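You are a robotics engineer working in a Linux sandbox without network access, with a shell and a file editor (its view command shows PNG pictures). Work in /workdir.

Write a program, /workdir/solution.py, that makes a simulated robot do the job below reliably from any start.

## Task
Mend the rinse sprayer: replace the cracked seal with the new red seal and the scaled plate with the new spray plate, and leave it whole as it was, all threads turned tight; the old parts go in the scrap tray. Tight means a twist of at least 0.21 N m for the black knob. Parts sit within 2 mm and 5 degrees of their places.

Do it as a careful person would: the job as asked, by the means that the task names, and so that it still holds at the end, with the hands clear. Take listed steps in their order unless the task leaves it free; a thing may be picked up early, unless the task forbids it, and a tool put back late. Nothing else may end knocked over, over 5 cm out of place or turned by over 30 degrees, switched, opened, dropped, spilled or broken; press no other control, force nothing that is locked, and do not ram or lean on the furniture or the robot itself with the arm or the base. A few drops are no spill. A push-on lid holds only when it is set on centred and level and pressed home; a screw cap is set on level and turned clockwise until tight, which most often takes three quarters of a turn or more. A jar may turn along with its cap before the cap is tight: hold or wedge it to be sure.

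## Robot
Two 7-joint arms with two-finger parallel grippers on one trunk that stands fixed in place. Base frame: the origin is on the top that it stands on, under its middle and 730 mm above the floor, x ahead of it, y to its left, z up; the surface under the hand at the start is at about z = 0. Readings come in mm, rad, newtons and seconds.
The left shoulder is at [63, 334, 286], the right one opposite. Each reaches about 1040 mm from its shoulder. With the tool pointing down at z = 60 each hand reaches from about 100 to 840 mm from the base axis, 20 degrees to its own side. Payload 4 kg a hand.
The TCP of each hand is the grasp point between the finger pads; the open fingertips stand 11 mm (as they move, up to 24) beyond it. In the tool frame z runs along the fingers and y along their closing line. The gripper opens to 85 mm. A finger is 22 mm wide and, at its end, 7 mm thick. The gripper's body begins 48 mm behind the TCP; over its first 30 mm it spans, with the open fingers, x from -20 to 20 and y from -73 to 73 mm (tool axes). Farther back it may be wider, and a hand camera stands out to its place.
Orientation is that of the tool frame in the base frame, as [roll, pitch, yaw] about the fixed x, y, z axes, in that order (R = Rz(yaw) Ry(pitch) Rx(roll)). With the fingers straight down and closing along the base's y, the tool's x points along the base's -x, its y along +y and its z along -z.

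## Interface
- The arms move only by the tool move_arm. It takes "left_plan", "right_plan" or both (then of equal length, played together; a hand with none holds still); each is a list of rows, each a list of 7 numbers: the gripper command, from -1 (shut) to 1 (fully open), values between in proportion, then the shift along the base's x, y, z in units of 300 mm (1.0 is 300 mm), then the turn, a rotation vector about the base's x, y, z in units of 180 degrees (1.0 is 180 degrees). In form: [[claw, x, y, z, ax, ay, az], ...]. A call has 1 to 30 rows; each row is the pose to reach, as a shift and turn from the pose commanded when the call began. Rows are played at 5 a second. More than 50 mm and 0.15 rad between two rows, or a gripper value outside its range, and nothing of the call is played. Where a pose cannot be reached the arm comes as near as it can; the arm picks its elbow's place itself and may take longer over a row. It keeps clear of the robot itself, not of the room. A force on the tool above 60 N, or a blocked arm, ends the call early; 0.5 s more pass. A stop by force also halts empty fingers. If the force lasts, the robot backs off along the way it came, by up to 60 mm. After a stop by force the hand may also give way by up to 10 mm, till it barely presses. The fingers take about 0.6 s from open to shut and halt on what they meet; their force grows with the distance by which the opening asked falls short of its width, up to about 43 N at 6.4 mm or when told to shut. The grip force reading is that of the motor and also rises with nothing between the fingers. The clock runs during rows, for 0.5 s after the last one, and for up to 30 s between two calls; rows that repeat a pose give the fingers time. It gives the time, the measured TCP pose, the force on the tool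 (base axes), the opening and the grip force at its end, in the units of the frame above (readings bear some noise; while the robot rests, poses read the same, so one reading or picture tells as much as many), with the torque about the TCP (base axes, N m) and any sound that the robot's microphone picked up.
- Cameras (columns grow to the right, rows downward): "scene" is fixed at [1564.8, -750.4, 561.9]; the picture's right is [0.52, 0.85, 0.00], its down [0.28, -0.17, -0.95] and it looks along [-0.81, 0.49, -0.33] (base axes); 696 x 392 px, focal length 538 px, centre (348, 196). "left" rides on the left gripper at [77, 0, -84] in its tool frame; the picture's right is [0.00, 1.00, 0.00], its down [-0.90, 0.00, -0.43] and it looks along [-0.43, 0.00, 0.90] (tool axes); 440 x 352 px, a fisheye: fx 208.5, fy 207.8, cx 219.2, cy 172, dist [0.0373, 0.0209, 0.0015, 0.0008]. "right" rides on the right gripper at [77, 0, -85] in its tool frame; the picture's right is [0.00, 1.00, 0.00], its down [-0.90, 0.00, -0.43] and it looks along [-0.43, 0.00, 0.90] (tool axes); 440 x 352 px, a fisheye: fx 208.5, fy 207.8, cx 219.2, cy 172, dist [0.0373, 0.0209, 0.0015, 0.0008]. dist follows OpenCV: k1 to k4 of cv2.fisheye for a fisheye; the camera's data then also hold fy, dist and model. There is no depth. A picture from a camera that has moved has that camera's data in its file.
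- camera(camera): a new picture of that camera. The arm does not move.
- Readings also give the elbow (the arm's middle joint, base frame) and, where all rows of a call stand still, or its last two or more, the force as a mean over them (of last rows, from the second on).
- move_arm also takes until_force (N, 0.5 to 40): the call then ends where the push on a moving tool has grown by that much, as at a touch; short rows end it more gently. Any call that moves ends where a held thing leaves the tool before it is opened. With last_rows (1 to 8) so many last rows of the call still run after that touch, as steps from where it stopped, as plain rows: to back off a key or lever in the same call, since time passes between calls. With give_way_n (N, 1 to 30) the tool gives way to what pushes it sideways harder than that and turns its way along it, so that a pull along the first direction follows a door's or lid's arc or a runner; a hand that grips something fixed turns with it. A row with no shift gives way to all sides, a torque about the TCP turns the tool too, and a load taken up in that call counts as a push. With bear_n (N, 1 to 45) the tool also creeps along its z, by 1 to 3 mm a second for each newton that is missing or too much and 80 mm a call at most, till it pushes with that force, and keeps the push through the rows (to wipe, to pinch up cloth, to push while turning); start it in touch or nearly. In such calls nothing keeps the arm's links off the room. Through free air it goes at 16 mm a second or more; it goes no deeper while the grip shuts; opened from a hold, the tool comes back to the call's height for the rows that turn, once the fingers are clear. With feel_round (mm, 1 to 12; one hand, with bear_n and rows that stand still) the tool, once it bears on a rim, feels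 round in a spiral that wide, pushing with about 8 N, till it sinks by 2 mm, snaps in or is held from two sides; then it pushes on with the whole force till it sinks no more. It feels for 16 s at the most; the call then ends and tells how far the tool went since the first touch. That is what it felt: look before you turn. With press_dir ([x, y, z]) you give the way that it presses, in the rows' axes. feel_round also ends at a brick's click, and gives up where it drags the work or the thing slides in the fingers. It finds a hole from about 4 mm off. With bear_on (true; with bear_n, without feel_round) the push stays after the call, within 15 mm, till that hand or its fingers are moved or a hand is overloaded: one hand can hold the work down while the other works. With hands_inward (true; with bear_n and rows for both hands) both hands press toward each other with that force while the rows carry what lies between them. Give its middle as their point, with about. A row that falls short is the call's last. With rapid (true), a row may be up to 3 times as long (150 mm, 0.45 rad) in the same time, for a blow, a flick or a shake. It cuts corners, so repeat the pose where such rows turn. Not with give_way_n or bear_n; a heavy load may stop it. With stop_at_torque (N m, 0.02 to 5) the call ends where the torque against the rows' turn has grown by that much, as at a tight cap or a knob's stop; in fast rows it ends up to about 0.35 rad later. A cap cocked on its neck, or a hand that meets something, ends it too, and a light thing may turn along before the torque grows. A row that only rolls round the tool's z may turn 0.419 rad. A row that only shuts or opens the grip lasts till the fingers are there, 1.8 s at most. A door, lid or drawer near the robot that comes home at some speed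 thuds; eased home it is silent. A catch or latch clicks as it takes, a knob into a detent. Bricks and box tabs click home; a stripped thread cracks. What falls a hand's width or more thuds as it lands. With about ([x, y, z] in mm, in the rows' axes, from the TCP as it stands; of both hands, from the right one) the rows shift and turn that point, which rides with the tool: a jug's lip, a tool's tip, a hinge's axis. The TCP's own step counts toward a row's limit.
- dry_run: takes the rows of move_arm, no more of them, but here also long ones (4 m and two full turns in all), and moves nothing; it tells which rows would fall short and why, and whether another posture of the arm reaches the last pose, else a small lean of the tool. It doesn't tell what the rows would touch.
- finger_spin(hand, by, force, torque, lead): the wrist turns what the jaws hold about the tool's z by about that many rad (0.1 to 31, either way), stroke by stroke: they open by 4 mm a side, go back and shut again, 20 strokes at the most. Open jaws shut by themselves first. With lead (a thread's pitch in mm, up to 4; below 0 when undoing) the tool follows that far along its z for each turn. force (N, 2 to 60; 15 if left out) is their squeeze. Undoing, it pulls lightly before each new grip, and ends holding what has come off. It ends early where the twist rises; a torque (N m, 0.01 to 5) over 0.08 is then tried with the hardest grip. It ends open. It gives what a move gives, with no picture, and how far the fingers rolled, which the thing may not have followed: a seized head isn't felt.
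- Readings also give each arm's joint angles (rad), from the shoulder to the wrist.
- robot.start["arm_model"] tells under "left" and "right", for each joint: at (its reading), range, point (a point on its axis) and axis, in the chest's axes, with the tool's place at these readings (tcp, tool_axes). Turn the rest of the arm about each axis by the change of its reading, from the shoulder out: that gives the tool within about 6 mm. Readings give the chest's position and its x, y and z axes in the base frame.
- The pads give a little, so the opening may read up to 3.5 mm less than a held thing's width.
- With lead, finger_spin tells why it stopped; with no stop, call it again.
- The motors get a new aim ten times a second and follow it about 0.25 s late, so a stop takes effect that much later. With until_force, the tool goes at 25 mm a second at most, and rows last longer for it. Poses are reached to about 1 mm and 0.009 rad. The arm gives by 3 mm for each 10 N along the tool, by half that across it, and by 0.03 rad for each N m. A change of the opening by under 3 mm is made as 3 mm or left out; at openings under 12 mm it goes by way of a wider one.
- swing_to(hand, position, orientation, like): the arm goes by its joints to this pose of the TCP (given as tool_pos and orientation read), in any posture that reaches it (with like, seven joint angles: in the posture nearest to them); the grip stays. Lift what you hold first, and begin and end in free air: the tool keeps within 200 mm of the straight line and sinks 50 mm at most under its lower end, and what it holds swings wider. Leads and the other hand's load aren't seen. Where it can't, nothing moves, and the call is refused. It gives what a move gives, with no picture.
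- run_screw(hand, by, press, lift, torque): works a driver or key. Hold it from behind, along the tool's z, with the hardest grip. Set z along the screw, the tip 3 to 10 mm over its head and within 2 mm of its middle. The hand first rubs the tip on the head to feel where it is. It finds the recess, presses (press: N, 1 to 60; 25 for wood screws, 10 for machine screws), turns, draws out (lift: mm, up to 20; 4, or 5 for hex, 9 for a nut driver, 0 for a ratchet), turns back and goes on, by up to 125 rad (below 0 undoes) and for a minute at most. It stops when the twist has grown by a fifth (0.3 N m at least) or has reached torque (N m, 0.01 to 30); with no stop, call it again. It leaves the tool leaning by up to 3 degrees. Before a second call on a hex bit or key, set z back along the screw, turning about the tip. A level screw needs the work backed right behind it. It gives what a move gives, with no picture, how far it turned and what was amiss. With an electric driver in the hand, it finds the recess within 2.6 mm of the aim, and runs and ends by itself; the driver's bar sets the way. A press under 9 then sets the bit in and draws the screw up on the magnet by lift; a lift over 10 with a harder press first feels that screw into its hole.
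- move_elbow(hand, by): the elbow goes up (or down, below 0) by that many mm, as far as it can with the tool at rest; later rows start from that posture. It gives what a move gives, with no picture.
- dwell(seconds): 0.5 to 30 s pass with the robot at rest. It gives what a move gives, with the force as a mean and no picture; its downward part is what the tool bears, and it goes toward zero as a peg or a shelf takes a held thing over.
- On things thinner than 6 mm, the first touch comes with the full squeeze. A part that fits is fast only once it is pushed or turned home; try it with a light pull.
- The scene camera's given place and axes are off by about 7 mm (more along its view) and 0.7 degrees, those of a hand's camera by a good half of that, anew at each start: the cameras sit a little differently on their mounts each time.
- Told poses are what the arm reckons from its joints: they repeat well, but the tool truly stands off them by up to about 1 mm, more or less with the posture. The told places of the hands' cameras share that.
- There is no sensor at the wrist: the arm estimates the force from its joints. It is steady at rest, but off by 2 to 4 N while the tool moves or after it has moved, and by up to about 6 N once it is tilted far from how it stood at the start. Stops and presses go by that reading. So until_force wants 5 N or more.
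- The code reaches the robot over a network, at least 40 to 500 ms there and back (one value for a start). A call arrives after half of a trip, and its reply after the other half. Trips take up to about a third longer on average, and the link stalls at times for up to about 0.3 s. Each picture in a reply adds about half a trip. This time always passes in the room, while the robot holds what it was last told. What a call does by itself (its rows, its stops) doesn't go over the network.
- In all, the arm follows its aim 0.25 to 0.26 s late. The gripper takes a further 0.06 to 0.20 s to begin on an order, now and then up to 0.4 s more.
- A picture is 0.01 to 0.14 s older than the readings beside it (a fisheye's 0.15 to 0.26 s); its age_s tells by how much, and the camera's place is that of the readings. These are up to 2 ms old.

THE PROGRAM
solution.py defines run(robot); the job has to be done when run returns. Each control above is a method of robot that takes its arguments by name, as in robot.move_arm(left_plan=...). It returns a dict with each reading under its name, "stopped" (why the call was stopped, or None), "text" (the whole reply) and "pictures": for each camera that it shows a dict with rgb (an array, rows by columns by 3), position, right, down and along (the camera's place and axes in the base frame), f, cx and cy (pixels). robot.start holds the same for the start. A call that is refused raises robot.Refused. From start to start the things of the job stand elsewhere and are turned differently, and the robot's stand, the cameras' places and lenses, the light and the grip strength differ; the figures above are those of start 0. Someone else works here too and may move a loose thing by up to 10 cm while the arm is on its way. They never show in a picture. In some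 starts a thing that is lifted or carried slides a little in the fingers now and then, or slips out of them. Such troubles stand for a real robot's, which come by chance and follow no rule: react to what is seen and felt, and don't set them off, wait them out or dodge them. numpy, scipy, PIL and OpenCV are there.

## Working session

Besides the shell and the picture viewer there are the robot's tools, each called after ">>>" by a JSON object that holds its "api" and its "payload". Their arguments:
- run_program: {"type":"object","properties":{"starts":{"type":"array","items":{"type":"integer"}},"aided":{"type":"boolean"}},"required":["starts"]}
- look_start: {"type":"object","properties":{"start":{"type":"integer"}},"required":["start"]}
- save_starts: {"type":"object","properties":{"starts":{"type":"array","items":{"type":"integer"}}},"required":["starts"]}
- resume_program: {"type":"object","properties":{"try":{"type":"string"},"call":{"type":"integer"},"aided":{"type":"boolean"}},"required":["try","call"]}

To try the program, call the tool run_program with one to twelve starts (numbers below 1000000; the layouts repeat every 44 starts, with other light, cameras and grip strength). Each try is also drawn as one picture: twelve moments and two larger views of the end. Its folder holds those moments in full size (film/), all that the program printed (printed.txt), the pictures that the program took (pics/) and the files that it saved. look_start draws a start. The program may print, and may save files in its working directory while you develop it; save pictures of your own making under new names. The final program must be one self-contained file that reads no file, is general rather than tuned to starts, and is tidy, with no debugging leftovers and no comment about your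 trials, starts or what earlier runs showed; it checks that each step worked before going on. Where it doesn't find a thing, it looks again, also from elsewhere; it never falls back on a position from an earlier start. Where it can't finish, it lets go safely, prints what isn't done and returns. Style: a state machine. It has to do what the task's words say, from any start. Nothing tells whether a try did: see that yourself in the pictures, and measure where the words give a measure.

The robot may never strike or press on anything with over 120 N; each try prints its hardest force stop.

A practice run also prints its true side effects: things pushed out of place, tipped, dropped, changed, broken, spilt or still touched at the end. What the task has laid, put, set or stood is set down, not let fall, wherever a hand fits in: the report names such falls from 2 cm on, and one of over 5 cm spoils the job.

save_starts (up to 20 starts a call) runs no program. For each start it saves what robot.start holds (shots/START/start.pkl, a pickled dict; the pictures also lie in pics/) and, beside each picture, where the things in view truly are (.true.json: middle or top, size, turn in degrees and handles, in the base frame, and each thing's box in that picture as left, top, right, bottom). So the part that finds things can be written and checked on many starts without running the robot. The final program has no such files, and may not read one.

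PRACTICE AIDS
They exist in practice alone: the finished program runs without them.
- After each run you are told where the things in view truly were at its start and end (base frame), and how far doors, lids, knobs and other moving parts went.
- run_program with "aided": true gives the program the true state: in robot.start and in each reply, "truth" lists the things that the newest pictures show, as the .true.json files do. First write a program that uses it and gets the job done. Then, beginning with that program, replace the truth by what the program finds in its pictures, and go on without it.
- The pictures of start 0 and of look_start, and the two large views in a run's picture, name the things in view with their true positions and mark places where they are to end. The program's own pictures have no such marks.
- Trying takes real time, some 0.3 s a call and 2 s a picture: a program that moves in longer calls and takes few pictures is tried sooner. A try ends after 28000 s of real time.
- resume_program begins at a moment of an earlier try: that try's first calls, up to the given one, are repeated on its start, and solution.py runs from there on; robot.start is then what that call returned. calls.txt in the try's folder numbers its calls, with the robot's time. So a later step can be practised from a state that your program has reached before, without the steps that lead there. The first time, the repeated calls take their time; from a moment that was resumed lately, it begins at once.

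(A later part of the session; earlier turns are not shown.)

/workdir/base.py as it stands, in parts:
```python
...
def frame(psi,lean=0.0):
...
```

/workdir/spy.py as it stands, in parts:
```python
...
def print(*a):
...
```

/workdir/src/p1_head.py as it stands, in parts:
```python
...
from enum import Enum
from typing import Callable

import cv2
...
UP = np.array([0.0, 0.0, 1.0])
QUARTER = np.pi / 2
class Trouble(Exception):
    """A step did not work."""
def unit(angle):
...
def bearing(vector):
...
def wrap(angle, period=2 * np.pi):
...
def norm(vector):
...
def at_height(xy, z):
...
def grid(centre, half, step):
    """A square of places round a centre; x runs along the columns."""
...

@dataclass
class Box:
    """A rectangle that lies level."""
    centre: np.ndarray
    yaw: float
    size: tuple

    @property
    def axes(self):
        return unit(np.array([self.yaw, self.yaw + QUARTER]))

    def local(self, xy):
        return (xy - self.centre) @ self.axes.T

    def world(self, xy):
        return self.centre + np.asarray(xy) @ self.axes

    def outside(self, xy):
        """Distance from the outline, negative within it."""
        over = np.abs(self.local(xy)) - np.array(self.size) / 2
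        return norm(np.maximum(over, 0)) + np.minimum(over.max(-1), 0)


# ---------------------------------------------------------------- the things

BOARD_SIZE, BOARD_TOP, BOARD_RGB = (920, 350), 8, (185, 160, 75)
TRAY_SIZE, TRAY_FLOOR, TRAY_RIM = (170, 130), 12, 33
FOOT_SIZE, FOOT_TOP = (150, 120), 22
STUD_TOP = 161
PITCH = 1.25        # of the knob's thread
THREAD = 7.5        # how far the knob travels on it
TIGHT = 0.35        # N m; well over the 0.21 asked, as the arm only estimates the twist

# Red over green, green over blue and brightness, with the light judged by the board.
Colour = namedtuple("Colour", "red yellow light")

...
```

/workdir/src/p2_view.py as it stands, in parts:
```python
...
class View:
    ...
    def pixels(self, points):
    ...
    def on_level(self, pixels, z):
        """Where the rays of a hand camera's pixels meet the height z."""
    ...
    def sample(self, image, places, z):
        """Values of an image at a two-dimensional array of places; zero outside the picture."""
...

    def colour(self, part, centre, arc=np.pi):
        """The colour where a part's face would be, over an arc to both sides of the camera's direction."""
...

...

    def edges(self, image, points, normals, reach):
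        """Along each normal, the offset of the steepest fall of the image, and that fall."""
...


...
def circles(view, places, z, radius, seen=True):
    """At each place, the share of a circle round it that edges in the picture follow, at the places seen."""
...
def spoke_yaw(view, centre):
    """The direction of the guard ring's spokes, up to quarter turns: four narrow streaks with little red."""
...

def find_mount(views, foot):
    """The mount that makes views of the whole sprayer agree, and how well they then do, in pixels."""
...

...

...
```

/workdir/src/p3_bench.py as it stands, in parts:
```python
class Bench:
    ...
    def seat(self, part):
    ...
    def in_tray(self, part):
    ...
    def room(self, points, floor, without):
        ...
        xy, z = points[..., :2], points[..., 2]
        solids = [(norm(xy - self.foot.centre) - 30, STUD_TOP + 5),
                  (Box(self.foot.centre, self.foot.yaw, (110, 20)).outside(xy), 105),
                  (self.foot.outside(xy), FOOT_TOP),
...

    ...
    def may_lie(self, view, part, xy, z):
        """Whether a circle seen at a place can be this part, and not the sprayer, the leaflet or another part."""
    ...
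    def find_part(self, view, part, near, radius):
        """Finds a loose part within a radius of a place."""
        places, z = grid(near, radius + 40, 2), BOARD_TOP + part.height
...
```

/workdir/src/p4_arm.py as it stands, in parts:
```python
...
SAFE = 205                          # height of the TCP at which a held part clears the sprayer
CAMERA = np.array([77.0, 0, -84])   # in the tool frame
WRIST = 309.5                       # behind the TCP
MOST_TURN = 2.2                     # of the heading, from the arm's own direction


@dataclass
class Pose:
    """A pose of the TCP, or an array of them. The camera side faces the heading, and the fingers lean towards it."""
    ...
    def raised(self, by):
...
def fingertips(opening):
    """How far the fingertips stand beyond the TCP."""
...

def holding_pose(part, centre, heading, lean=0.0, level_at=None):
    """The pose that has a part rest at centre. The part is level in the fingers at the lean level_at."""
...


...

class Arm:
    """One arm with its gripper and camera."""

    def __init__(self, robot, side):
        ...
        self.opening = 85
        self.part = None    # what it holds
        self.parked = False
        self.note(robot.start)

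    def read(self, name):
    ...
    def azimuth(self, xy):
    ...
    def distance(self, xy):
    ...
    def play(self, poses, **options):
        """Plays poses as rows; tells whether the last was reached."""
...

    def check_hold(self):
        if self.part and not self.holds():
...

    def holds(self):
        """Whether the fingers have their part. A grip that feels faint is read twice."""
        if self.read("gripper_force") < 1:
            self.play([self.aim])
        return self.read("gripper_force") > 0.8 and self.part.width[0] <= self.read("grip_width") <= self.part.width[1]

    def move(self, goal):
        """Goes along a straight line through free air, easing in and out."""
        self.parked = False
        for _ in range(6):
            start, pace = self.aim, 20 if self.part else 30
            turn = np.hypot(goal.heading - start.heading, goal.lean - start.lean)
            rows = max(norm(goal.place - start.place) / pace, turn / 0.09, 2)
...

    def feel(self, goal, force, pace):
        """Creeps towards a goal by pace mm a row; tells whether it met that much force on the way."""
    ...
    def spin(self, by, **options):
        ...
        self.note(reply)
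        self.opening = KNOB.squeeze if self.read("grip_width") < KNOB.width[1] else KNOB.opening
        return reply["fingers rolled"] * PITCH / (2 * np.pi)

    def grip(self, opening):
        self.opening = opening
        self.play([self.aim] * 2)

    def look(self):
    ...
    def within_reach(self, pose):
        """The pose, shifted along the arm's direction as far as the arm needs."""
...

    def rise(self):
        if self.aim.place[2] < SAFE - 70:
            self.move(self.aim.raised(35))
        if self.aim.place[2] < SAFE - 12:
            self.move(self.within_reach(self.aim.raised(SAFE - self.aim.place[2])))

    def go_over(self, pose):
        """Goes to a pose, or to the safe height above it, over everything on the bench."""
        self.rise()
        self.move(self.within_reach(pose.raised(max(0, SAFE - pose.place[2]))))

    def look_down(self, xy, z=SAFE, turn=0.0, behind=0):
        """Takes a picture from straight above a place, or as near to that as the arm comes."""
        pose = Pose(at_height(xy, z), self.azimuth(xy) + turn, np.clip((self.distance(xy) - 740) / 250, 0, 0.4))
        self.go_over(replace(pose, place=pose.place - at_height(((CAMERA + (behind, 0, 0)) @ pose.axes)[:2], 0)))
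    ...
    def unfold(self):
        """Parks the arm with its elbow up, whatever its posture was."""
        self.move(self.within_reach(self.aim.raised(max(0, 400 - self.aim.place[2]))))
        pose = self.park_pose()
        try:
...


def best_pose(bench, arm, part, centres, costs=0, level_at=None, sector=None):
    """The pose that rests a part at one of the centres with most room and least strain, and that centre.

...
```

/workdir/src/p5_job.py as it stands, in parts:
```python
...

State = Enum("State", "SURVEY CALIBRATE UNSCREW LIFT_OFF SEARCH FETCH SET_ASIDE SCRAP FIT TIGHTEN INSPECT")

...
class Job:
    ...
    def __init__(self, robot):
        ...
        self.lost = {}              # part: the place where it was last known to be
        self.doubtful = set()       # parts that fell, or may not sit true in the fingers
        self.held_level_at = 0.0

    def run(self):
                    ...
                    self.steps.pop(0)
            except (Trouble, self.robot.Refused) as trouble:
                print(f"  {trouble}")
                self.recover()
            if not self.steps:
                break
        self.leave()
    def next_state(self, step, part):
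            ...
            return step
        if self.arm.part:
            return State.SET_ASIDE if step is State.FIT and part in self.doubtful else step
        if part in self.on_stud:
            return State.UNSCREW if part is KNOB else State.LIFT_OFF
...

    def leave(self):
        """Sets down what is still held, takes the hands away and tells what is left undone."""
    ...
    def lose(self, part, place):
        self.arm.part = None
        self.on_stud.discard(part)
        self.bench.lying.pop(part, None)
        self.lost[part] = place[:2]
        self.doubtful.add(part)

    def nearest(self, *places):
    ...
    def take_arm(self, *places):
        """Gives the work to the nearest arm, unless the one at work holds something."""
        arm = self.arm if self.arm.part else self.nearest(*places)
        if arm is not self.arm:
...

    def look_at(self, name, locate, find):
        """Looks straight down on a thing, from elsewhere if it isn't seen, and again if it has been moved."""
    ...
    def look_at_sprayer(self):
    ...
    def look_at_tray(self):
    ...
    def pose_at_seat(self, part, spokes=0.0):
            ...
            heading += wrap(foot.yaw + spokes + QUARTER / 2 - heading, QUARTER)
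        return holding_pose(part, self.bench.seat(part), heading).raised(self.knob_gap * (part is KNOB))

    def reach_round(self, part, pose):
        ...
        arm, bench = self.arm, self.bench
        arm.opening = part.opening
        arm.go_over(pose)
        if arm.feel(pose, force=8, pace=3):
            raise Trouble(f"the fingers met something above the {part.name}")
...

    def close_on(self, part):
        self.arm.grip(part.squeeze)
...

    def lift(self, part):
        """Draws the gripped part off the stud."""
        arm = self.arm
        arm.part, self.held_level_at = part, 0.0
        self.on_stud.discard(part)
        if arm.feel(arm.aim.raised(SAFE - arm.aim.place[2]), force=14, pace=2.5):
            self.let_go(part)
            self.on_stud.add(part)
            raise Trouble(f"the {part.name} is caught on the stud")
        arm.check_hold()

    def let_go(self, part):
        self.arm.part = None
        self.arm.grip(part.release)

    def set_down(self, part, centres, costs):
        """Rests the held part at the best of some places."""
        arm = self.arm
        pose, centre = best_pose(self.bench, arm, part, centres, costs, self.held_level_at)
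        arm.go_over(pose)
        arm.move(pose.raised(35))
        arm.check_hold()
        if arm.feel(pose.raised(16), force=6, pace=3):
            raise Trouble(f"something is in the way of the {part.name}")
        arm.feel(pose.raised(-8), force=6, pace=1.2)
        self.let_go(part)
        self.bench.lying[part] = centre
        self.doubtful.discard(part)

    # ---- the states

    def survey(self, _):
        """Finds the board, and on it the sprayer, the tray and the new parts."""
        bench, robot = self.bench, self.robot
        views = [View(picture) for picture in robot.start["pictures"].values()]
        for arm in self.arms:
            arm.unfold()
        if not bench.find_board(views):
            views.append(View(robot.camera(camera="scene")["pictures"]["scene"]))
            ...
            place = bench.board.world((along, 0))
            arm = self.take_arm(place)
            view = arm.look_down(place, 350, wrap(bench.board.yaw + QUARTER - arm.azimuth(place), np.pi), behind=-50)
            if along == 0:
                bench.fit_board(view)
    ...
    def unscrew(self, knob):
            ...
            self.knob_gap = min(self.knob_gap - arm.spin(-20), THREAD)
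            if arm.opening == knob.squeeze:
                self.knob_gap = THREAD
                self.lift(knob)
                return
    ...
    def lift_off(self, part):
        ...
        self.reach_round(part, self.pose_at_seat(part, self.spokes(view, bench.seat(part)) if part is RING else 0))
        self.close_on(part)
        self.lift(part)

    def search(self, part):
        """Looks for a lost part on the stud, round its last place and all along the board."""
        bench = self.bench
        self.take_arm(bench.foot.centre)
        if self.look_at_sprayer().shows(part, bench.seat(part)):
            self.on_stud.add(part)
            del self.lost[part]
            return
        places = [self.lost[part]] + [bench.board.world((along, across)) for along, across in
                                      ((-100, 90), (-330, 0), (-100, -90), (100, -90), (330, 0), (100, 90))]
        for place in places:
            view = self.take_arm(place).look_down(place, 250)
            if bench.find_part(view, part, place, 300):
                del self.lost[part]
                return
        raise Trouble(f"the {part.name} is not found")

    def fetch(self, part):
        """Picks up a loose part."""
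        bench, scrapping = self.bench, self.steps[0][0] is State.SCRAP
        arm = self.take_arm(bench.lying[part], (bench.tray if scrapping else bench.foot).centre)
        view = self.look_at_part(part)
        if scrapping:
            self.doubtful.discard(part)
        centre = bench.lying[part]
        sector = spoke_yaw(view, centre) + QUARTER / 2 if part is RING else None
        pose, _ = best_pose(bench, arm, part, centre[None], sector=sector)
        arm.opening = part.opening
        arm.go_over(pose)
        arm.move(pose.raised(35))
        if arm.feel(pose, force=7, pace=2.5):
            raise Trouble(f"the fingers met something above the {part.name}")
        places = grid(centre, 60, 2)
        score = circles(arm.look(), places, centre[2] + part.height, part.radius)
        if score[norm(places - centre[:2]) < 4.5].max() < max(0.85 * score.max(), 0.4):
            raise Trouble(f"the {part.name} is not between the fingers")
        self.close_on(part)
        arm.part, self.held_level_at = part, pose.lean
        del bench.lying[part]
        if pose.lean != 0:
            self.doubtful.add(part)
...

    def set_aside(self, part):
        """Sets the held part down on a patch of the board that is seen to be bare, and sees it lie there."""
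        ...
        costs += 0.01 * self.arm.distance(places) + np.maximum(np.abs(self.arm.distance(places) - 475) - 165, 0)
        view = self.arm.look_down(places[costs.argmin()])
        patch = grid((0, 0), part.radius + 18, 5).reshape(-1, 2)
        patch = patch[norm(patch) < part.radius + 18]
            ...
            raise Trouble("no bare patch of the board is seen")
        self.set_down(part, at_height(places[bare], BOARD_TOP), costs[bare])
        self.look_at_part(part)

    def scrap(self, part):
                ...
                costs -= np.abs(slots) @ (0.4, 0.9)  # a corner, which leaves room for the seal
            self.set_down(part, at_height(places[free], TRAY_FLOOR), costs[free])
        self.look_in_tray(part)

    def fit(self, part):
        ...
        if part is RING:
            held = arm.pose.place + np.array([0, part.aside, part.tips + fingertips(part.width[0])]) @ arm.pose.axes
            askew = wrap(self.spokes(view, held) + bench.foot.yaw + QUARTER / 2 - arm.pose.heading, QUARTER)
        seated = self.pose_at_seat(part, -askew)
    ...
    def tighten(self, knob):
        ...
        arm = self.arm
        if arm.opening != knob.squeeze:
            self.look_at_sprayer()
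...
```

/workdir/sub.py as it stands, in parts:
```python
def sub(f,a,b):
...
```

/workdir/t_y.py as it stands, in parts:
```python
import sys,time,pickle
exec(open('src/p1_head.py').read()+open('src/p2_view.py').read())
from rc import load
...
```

View /workdir/v/a.png

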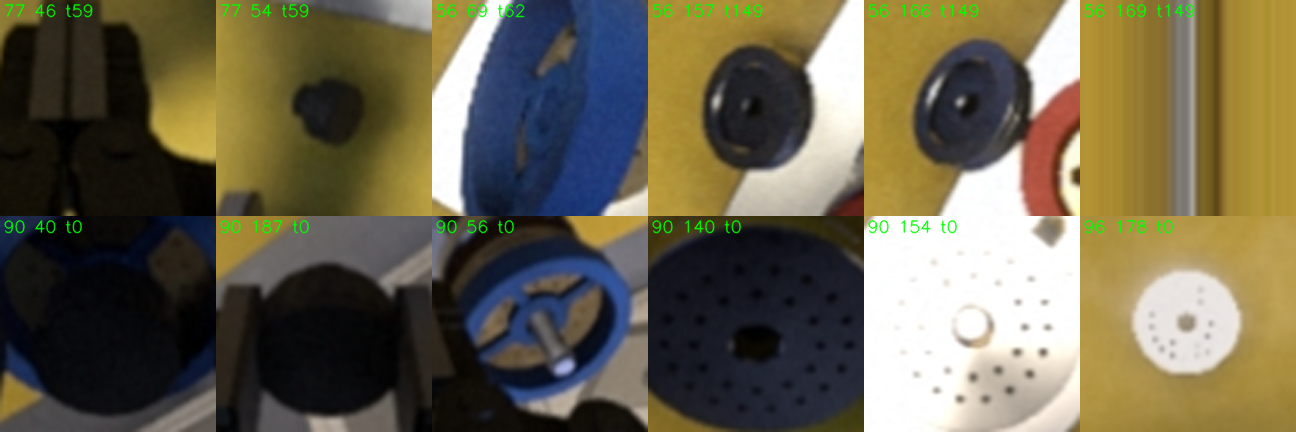

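```bash
cd /workdir && mkdir -p old/v14 && cp src/*.py old/v14/ && cat > /tmp/e3.py <<'E'
from sub import sub
def cut(f,a,b,new):
    s=open(f).read(); i=s.index(a); j=s.index(b,i) if b else len(s); open(f,'w').write(s[:i]+new+s[j:])
cut('src/p1_head.py','# Red over green',None,'''ANY = (-9, 9)


@dataclass(frozen=True)
class Grip:
    """How the fingers take a part."""
    tips: float       # height of the fingertips over its underside
    opening: float    # of the fingers as they come
    squeeze: float    # the opening asked to hold it
    release: float    # the opening that lets it go
    width: tuple      # range of the opening read while it is held
    aside: float = 0  # of its middle from the TCP, along the closing line


@dataclass(frozen=True)
class Part:
    """A round part."""
    name: str
    radius: float
    height: float
    seat: float      # height of its underside on the sprayer
    face: tuple      # radii between which its colour shows from above
    colour: tuple    # ranges of red over green, green over blue and brightness
    grip: Grip
    hub: float = 0   # height that a finger meets at its axis, where only that tells its two sides apart
    neck: float = 0  # height of a narrower foot

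    @property
    def middle(self):
        """The height of the middle of its widest stretch."""
        return (self.neck + self.height) / 2

    def looks(self, colour):
        low, high = np.transpose(self.colour)
        return np.all((low < colour) & (colour < high), -1)


PLATE_GRIP = Grip(tips=2, opening=64, squeeze=0, release=58, width=(48, 55))
RING_ACROSS = Grip(tips=2, opening=72, squeeze=44, release=66, width=(43, 62))  # for any way that the ring lies

KNOB = Part("black knob", 13.3, 25, 140, (0.5, 3), ((-0.08, 0.08), (-0.17, 0.15), (-1, 0.8)),
            Grip(tips=10.5, opening=44, squeeze=0, release=44, width=(24, 31)), neck=10)
RING = Part("blue guard ring", 29.3, 12, 135, (24.5, 28), ((-1, -0.02), (-1, -0.13), (-1, 0.95)),
            Grip(tips=5.5, opening=17, squeeze=0, release=17, width=(5, 12), aside=24.6), hub=5)
OLD_PLATE = Part("scaled plate", 26, 12, 123, (19, 24), ((-1, 0.08), (0.015, 0.18), (0.6, 9)), PLATE_GRIP)
OLD_SEAL = Part("cracked seal", 26, 10, 113, (19, 24), ((0.055, 0.2), (-1, 0.15), (-1, 0.62)),
                Grip(tips=1.5, opening=64, squeeze=30, release=58, width=(31.2, 55)))
NEW_SEAL = Part("red seal", 26, 10, 113, (19, 24), ((0.2, 1), ANY, ANY),
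                Grip(tips=1.5, opening=64, squeeze=44, release=58, width=(42, 55)))
NEW_PLATE = Part("spray plate", 26, 12, 123, (19, 24), ((-0.07, 0.055), (-1, 0.035), ANY), PLATE_GRIP, hub=12)

# How a loose part lies: the tilt of its axis, and the direction that its top leans to unless it lies flat.
Lie = namedtuple("Lie", "tilt towards")
UPRIGHT, UPSIDE_DOWN = Lie(0.0, None), Lie(np.pi, None)
''')
sub(1,'from typing import Callable\n','')
sub(1,'twist\n\nANY = (-9, 9)','twist\nANY = (-9, 9)       # a colour range')

cut('src/p2_view.py','    def colour(self','    def edges(','''    def colour(self, rgb):
        """Red over green, green over blue and brightness, with the light judged by the board."""
        r, g, b = np.moveaxis(rgb * self.gain, -1, 0)
        return np.stack([(r - g) / (r + g + 20), (g - b) / (g + b + 20), g / BOARD_RGB[1]], -1)

    def shows(self, part, centre):
        """Whether a part's colour is seen where its face would be."""
        places = centre[:2] + np.linspace(*part.face, 4)[:, None, None] * unit(np.linspace(-np.pi, np.pi, 36))
        return part.looks(self.colour(np.median(self.sample(self.rgb, places, centre[2] + part.height), (0, 1))))

    def blobs(self, part, z):
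        """The patches that have a part's colour and about its size: their places at the height z, and outlines."""
        mask = cv2.medianBlur((part.looks(self.colour(self.rgb)) * self.free).astype(np.uint8), 3)
        for outline in cv2.findContours(mask, cv2.RETR_LIST, cv2.CHAIN_APPROX_NONE)[0]:
            xy, radius = cv2.minEnclosingCircle(self.on_level(outline[:, 0], z).astype(np.float32))
            if cv2.contourArea(outline, oriented=True) < -60 and 0.75 < radius / part.radius < 1.3 + 6 / part.radius:
                yield np.array(xy), outline[:, 0]

''')
sub(2,'def find_mount(views, foot):','''def fit_lie(views, part, near, level):
    """The middle of a part that lies anyhow near a place, and its Lie, from its outlines in two views or more."""
    ways = unit(np.linspace(0, 2 * np.pi, 24, endpoint=False))
    rims = np.vstack([at_height(radius * ways, z - part.middle) for radius, z in
                      ((part.radius, part.height), (part.radius, part.neck), (part.radius - 0.6 * part.neck, 0))])
    extents = []
    for view in views:
        gap, outline = min(((norm(xy - near[:2]), outline) for xy, outline in view.blobs(part, near[2])),
                           key=lambda blob: blob[0], default=(np.inf, None))
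        if gap < 45:
            extents.append((view, (outline @ ways.T).max(0)))
    if len(extents) < 2:
        return None, None

    def errors(x):
        points = x[:3] + Rotation.from_euler("yz", x[3:5]).apply(rims)
        misses = [(view.pixels(points) @ ways.T).max(0) - x[5] - extent for view, extent in extents]
        return np.concatenate(misses + [[points[:, 2].min() - level, 2 * (x[5] - 0.8)]])

    fits = [least_squares(errors, [*near, tilt, towards, 0.8], loss="soft_l1", f_scale=0.5, max_nfev=25,
                          x_scale=[1, 1, 1, 0.05, 0.05, 1])
            for tilt in ((0.2, 1.1, 1.7, 2.9) if part.neck else (0.4, 1.1)) for towards in range(6)]
    fit = min(fits, key=lambda fit: fit.cost)
    if np.percentile(np.abs(fit.fun), 75) > 1.2:
        return None, None
    axis = Rotation.from_euler("yz", fit.x[3:5]).apply(UP)
    if axis[2] < 0 and not part.neck:
        axis = -axis
    if abs(axis[2]) > (0.92 if part.neck else 0.98):
        return fit.x[:3], UPRIGHT if axis[2] > 0 else UPSIDE_DOWN
    return fit.x[:3], Lie(np.arccos(axis[2]), bearing(axis))


def find_mount(views, foot):''')

sub(3,'''        solids = [(norm(xy - self.foot.centre) - 30, STUD_TOP + 5),
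''','''        solids = [(norm(xy - self.foot.centre) - 6, STUD_TOP + 5),
                  (norm(xy - self.foot.centre) - 29, RING.seat),
''')
sub(3,'''        """Finds a loose part within a radius of a place."""''','''        """Finds a part that lies flat, or nearly so, within a radius of a place."""''')
s=open('src/p3_bench.py').read()
s+='''
    def find_fallen(self, view, part):
        """Finds a part by its colour, however it lies, on the bench or hanging on the stud."""
        low, high = BOARD_TOP + 15, RING.seat + 10
        found = [at_height(xy, low) for xy, _ in view.blobs(part, low) if self.may_lie(view, part, xy, low)]
        found += [at_height(xy, high) for xy, _ in view.blobs(part, high) if norm(xy - self.foot.centre) < 40]
        if found:
            self.lying[part] = min(found, key=lambda middle: norm(middle - view.place)) - part.middle * UP
        return bool(found)
'''
open('src/p3_bench.py','w').write(s)

cut('src/p4_arm.py','def holding_pose','class Arm:','''@dataclass
class Hold:
    """A part in the fingers. They take it at the lean taken_at, and it is level at the lean level_at."""
    part: Part
    grip: Grip
    taken_at: float = 0.0
    level_at: float = 0.0

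    @property
    def offset(self):
        """The part's middle in the tool frame."""
        cos, sin = np.cos(self.taken_at), np.sin(self.taken_at)
        ahead, up = 11 * sin, self.grip.tips + 11 * abs(sin) - self.part.middle
        return np.array([-ahead * cos - up * sin, self.grip.aside,
                         up * cos - ahead * sin + fingertips(self.grip.width[0])])

    def pose(self, centre, heading, lean=0.0, tilt=0.0):
        """The pose that has the part rest on centre with a tilt."""
        height = self.part.middle * abs(np.cos(tilt)) + self.part.radius * abs(np.sin(tilt))
        pose = Pose(centre + height * UP, heading, lean + np.zeros_like(heading))
        return Pose(pose.place - self.offset @ pose.axes, heading, pose.lean)


def hand_spheres(grip, opening):
    """Middles (tool frame) and radii of spheres that cover the hand at an opening; the fingertips' come first."""
    half, tip = opening / 2, fingertips(grip.width[0])
    pairs = [(7, half + 3.5, tip - 4, 4), (-7, half + 3.5, tip - 4, 4), (7, half + 4, tip - 16, 4.5),
             (-7, half + 4, tip - 16, 4.5), (0, half + 7, -15, 13), (0, min(half + 25, 56), -38, 16), (0, 53, -65, 23)]
    spheres = [(x, side * y, z, radius) for x, y, z, radius in pairs for side in (-1, 1)]
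    spheres += [(0, 0, -65, 23), (40, 0, -95, 25), (*CAMERA, 28), (0, 0, -120, 44)]
    spheres += [(0, 0, z, 48) for z in (-165, -210, -260, -WRIST)]
    return np.array(spheres)[:, :3], np.array(spheres)[:, 3]


''')
sub(4,'''        self.part = None    # what it holds
''','''        self.hold = None
''')
cut('src/p4_arm.py','    def check_hold(self):','    def move(self','''    def holds(self):
        """Whether the fingers still have their part. A grip that feels faint is read twice."""
        if self.read("gripper_force") < 1:
            self.play([self.aim])
        narrowest, widest = self.hold.grip.width
        return self.read("gripper_force") > 0.8 and narrowest <= self.read("grip_width") <= widest

    def check_hold(self):
        if self.hold and not self.holds():
            raise Trouble(f"the {self.hold.part.name} is not in the fingers")

''')
sub(4,'20 if self.part else 30','20 if self.hold else 30')
sub(4,'''KNOB.squeeze if self.read("grip_width") < KNOB.width[1] else KNOB.opening''','''KNOB.grip.squeeze if self.read("grip_width") < KNOB.grip.width[1] else KNOB.grip.release''')
sub(4,'''    def grip(self, opening):
        self.opening = opening
        self.play([self.aim] * 2)
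''','''    def set_fingers(self, opening):
        self.opening = opening
        self.play([self.aim] * 2)

    def close_on(self, hold):
        self.set_fingers(hold.grip.squeeze)
        if not hold.grip.width[0] <= self.read("grip_width") <= hold.grip.width[1]:
            self.set_fingers(hold.grip.release)
            raise Trouble(f"the fingers did not close on the {hold.part.name}")
        self.hold = hold

    def let_go(self):
        release, self.hold = self.hold.grip.release, None
        self.set_fingers(release)
''')
sub(4,'''    def rise(self):
        if self.aim.place[2] < SAFE - 70:
            self.move(self.aim.raised(35))
        if self.aim.place[2] < SAFE - 12:
            self.move(self.within_reach(self.aim.raised(SAFE - self.aim.place[2])))
''','''    def rise(self, z=SAFE):
        if self.aim.place[2] < SAFE - 70:
            self.move(self.aim.raised(35))
        if self.aim.place[2] < z - 12:
            self.move(self.within_reach(self.aim.raised(z - self.aim.place[2])))
''')
sub(4,'''        self.rise()
        self.move(self.within_reach(pose.raised(max(0, SAFE - pose.place[2]))))
''','''        self.rise()
        above = pose.raised(max(0, SAFE - pose.place[2]))
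        if abs(pose.lean) > STEEP:
            self.move(self.within_reach(replace(above, lean=0.0)))
        self.move(self.within_reach(above))
''')
sub(4,'''            self.rise()
            self.move(self.within_reach(self.aim.raised(max(0, 340 - self.aim.place[2]))))
''','''            self.rise(340)
''')
sub(4,'''        self.move(self.within_reach(self.aim.raised(max(0, 400 - self.aim.place[2]))))
''','''        self.rise(400)
''')
sub(4,'''MOST_TURN = 2.2                     # of the heading, from the arm's own direction
''','''MOST_TURN = 2.2                     # of the heading, from the arm's own direction
STEEP = 0.7                         # a lean or tilt beyond this is only for righting a part
LEANS = (0, 0.17, 0.3, 0.42, 0.55, 0.68, -0.17, -0.35, -0.5, -0.62)
''')
cut('src/p4_arm.py','def best_pose',None,'''def strain(bench, arm, part, poses, spheres, floor):
    """What it costs an array of poses in room, reach, lean and turn; infinite where they can't be had."""
    middles, radii = spheres
    points = poses.place[..., None, :] + middles @ poses.axes
    room = (bench.room(points, floor, part) - radii).min(-1)
    room = np.minimum(room, 2 * (points[..., 2] - radii - floor)[..., 8:].min(-1))
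    span, turn = norm(poses.wrist - arm.shoulder), np.abs(poses.heading - arm.azimuth(poses.place))
    cost = (8 * np.maximum(6 - room, 0) + 0.6 * np.maximum(20 - room, 0)
            + 0.8 * np.maximum(span - 685, 0) + 0.8 * np.maximum(310 - span, 0)
            + 12 * (poses.lean != 0) + 25 * np.abs(poses.lean) + 2 * turn)
    return np.where((room < 0.5) | (span > 715) | (span < 270) | (turn > MOST_TURN + 0.1), np.inf, cost)


def cheapest(options, part):
    cost, *option = min(options, key=lambda option: option[0])
    if cost == np.inf:
        raise Trouble(f"the hand has no room or reach for the {part.name}")
    return option


def plan_taking(bench, arm, part, grip, lie, spokes=None):
    """The best hold on a lying part, and the pose to take it. A tilted part is taken by its level diameter."""
    centre = bench.lying[part]
    headings = arm.azimuth(centre) + np.linspace(-MOST_TURN, MOST_TURN, 29)
    tilts = np.full_like(headings, lie.tilt)
    if lie.towards is not None:
        headings += wrap(lie.towards - headings, np.pi)
        tilts *= np.cos(headings - lie.towards)
    elif spokes is not None:
        headings += wrap(spokes + QUARTER / 2 - headings, QUARTER)
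    floor = max(centre[2], bench.level(part, centre[:2]))
    options = []
    for lean in LEANS:
        hold = Hold(part, grip, lean)
        poses = hold.pose(centre, headings, lean)
        hard_to_right = np.maximum(np.abs(lean + tilts - 0.25) - 0.8, 0)
        costs = strain(bench, arm, part, poses, hand_spheres(grip, grip.opening), floor) + 90 * hard_to_right
        best = costs.argmin()
        options.append((costs[best], replace(hold, level_at=lean + tilts[best]), hold.pose(centre, headings[best], lean)))
    return cheapest(options, part)


def plan_resting(bench, arm, centres, costs):
    """The pose that rests the held part, as level as may be, on the best of some places, and that place."""
    hold = arm.hold
    headings = arm.azimuth(centres)[:, None] + np.linspace(-MOST_TURN, MOST_TURN, 29)
    options = []
    for lean in LEANS + tuple(np.clip(hold.level_at, -0.62, [0.85, 1.03, 1.2, 1.4])):
        tilt = hold.level_at - lean
        poses = hold.pose(centres[:, None], headings, lean, tilt)
        total = strain(bench, arm, hold.part, poses, hand_spheres(hold.grip, hold.grip.release), centres[0, 2])
        total += costs[:, None] + (200 if abs(hold.level_at) > STEEP else 60) * abs(tilt)
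        place, way = np.unravel_index(total.argmin(), total.shape)
        options.append((total[place, way], hold.pose(centres[place], headings[place, way], lean, tilt), centres[place]))
    return cheapest(options, hold.part)
''')
E
python3 /tmp/e3.py && cat > /tmp/e4.py <<'E'
from sub import sub
def cut(f,a,b,new):
    s=open(f).read(); i=s.index(a); j=s.index(b,i) if b else len(s); open(f,'w').write(s[:i]+new+s[j:])
F='src/p5_job.py'
sub(5,'SEARCH FETCH','SEARCH EXAMINE FETCH')
sub(5,'''        self.doubtful = set()       # parts that fell, or may not sit true in the fingers
        self.held_level_at = 0.0
''','''        self.unsure = set()         # parts that fell, or may not be level and right way up for another reason
        self.lie = None             # of the unsure part that has just been examined
''')
cut(F,'        if self.arm.part:\n            return State.SET_ASIDE if','    def leave(self)','''        if self.arm.hold:
            true = part not in self.unsure and self.arm.hold.taken_at == 0
            fit_to_go = true if step is State.FIT else abs(self.arm.hold.level_at) < STEEP
            return step if fit_to_go else State.SET_ASIDE
        if part in self.on_stud:
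            return State.UNSCREW if part is KNOB else State.LIFT_OFF
        if part in self.lost:
            return State.SEARCH
        if part in self.unsure:
            return State.FETCH if self.lie else State.EXAMINE
        return step if step is State.SCRAP and self.bench.in_tray(part) else State.FETCH

    def recover(self):
        """Notes a part that is gone, and brings the hand up."""
        arm = self.arm
        try:
            if arm.hold and not arm.holds():
                self.lose(arm.hold.part, arm.pose.place)
                arm.let_go()
            arm.rise()
            if abs(arm.aim.lean) > STEEP and not arm.hold:
                arm.unfold()
        except (Trouble, self.robot.Refused) as trouble:
            print(f"  {trouble}")

''')
sub(5,'''                if self.arm.part:
                    self.set_aside(self.arm.part)
''','''                if self.arm.hold:
                    self.set_aside(self.arm.hold.part)
''')
sub(5,'''                break
            except (Trouble, self.robot.Refused) as trouble:
                print(f"  {trouble}")
''','''                break
            except (Trouble, self.robot.Refused) as trouble:
                print(f"  {trouble}")
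                self.recover()
''')
sub(5,'''        self.arm.part = None
        self.on_stud.discard(part)
        self.bench.lying.pop(part, None)
        self.lost[part] = place[:2]
        self.doubtful.add(part)
''','''        self.on_stud.discard(part)
        self.bench.lying.pop(part, None)
        self.lost[part] = place[:2]
        self.unsure.add(part)
''')
sub(5,'self.arm if self.arm.part else self.nearest','self.arm if self.arm.hold else self.nearest')
sub(5,'''    def look_at(self, name, locate, find):''','''    def look_along_board(self, place, z, behind=0):
        """Takes a picture from above a place, with the board's length across it."""
        turn = wrap(self.bench.board.yaw + QUARTER - self.arm.azimuth(place), np.pi)
        return self.arm.look_down(place, z, turn, behind)

    def look_at(self, name, locate, find):''')
sub(5,'''            arm = self.take_arm(place)
            view = arm.look_down(place, 350, wrap(bench.board.yaw + QUARTER - arm.azimuth(place), np.pi), behind=-50)
''','''            self.take_arm(place)
            view = self.look_along_board(place, 350, behind=-50)
''')
sub(5,'holding_pose(part, self.bench.seat(part), heading).raised','Hold(part, part.grip).pose(self.bench.seat(part), heading).raised')
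sub(5,'''        arm.opening = part.opening
        arm.go_over(pose)
        if arm.feel(pose, force=8''','''        arm.opening = part.grip.opening
        arm.go_over(pose)
        if arm.feel(pose, force=8''')
cut(F,'    def close_on(self','    # ---- the states','''    def lift(self, part):
        """Draws the held part off the stud."""
        arm = self.arm
        if arm.feel(arm.aim.raised(SAFE - arm.aim.place[2]), force=14, pace=2.5):
            arm.let_go()
            raise Trouble(f"the {part.name} is caught on the stud")
        arm.check_hold()
        self.on_stud.discard(part)

    def feel_hub(self, part):
        """The height at which the shut fingers meet a lying part at its axis."""
        arm, centre = self.arm, self.bench.lying[part]
        pose = Pose(centre + fingertips(0) * UP, arm.azimuth(centre))
        arm.opening = 0
        arm.go_over(pose)
        arm.move(pose.raised(28))
        arm.feel(pose, force=6, pace=1.2)
        height = arm.pose.place[2] - pose.place[2]
        arm.rise()
        return height

    def set_down(self, centres, costs):
        """Rests the held part on the best of some places."""
        arm, part = self.arm, self.arm.hold.part
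        pose, centre = plan_resting(self.bench, arm, centres, costs)
        arm.go_over(pose)
        arm.move(pose.raised(35))
        arm.check_hold()
        if arm.feel(pose.raised(16), force=6, pace=3):
            raise Trouble(f"something is in the way of the {part.name}")
        arm.feel(pose.raised(-8), force=6, pace=1.2)
        arm.let_go()
        self.bench.lying[part] = centre
        if abs(pose.lean) > STEEP:
            arm.set_fingers(85)
            arm.unfold()

''')
sub(5,'''            if arm.opening == knob.squeeze:
                self.knob_gap = THREAD
''','''            if arm.opening == knob.grip.squeeze:
                self.knob_gap, arm.hold = THREAD, Hold(knob, knob.grip)
''')
sub(5,'''        self.close_on(part)
        self.lift(part)
''','''        self.arm.close_on(Hold(part, part.grip))
        self.lift(part)
''')
cut(F,'    def search(self','    def set_aside(self','''    def search(self, part):
        """Looks for a lost part on the stud, round its last place and all along the board."""
        bench = self.bench
        self.take_arm(bench.foot.centre)
        if self.look_at_sprayer().shows(part, bench.seat(part)):
            self.on_stud.add(part)
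            self.unsure.discard(part)
            del self.lost[part]
            return
        places = [self.lost[part]] + [bench.board.world((along, across)) for along, across in
                                      ((-100, 90), (-330, 0), (-100, -90), (100, -90), (330, 0), (100, 90))]
        for place in places:
            view = self.take_arm(place).look_down(place, 250)
            if bench.find_part(view, part, place, 300) or bench.find_fallen(view, part):
                del self.lost[part]
                return
        raise Trouble(f"the {part.name} is not found")

    def examine(self, part):
        """Learns how an unsure part lies: its tilt from three pictures and, where it lies free, its side by touch."""
        bench = self.bench
        near = bench.lying[part] + part.middle * UP
        arm = self.take_arm(near)
        views = [self.look_along_board(near[:2] + along * bench.board.axes[0], SAFE) for along in (-170, 0, 170)]
        middle, lie = fit_lie(views, part, near, bench.level(part, near[:2]))
        if lie:
            level = bench.level(part, middle[:2])
            if lie is not UPRIGHT or middle[2] > level + part.middle + 8:
                underside = max(middle[2] - part.middle - 3, level + 2 - part.grip.tips)
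                bench.lying[part], self.lie = at_height(middle[:2], underside), lie
                return
        self.look_at_part(part)
        centre = bench.lying[part]
        lies_free = bench.room(centre, BOARD_TOP, part) > part.radius + 15 and abs(arm.distance(centre) - 475) < 190
        if not lies_free or (part is KNOB and not lie):
            self.lie = UPRIGHT
        elif part.hub and abs(self.feel_hub(part) - part.hub) > 3.5:
            self.lie = UPSIDE_DOWN
        else:
            self.unsure.discard(part)

    def fetch(self, part):
        """Picks up a loose part."""
        bench, scrapping = self.bench, self.steps[0][0] is State.SCRAP
        lie, self.lie = self.lie, None
        grip, spokes = RING_ACROSS if part is RING and lie else part.grip, None
        if lie:
            arm = self.arm
            if scrapping and bench.in_tray(part):
                self.unsure.discard(part)  # it may stay there if the fingers don't get at it
        else:
            arm = self.take_arm(bench.lying[part], (bench.tray if scrapping else bench.foot).centre)
            view = self.look_at_part(part)
            spokes = spoke_yaw(view, bench.lying[part]) if part is RING else None
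        hold, pose = plan_taking(bench, arm, part, grip, lie or UPRIGHT, spokes)
        arm.opening = grip.opening
        arm.go_over(pose)
        arm.move(pose.raised(35))
        if arm.feel(pose, force=7, pace=2.5):
            raise Trouble(f"the fingers met something above the {part.name}")
        if not lie:
            centre = bench.lying[part]
            places = grid(centre, 60, 2)
            score = circles(arm.look(), places, centre[2] + part.height, part.radius)
            if score[norm(places - centre[:2]) < 4.5].max() < max(0.85 * score.max(), 0.4):
                raise Trouble(f"the {part.name} is not between the fingers")
        arm.close_on(hold)
        del bench.lying[part]
        arm.rise(SAFE + part.radius * (part in self.unsure))
        arm.check_hold()

''')
sub(5,'''        view = self.arm.look_down(places[costs.argmin()])
''','''        view = self.arm.look_down(places[costs.argmin()], SAFE + part.radius)
''')
sub(5,'''        self.set_down(part, at_height(places[bare], BOARD_TOP), costs[bare])
        self.look_at_part(part)
''','''        self.set_down(at_height(places[bare], BOARD_TOP), costs[bare])
        if part not in self.unsure:
            self.look_at_part(part)
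''')
sub(5,'''        if self.arm.part:
            view = self.look_at_tray()''','''        if self.arm.hold:
            view = self.look_at_tray()''')
sub(5,'''            self.set_down(part, at_height(places[free], TRAY_FLOOR), costs[free])
''','''            self.set_down(at_height(places[free], TRAY_FLOOR), costs[free])
            self.unsure.discard(part)
''')
sub(5,'''            held = arm.pose.place + np.array([0, part.aside, part.tips + fingertips(part.width[0])]) @ arm.pose.axes
''','''            held = arm.pose.place + arm.hold.offset @ arm.pose.axes - part.middle * UP
''')
sub(5,'self.doubtful.add(part)\n            raise Trouble(f"the {part.name} does not go','self.unsure.add(part)\n            raise Trouble(f"the {part.name} does not go')
sub(5,'''            arm.part = None
            return
        self.let_go(part)
''','''            arm.hold = None
            return
        arm.let_go()
''')
sub(5,'if arm.opening != knob.squeeze:','if arm.opening != knob.grip.squeeze:')
E
python3 /tmp/e4.py && ./mk.sh && python3 names.py; grep -n "doubtful\|\.part\b" src/p5_job.py | head -20; grep -n "spin\|stroke" exp4.py | head
```

```text
1301 clean.py
long 826
undefined set()
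unused {'unscrew', 'examine', 'scrap', '__init__', 'search', 'calibrate', 'survey', 'inspect', 'lift_off', 'tighten', 'fetch'}
attrs set()
71:                self.lose(arm.hold.part, arm.pose.place)
84:                    self.set_aside(self.arm.hold.part)
210:        arm, part = self.arm, self.arm.hold.part
```

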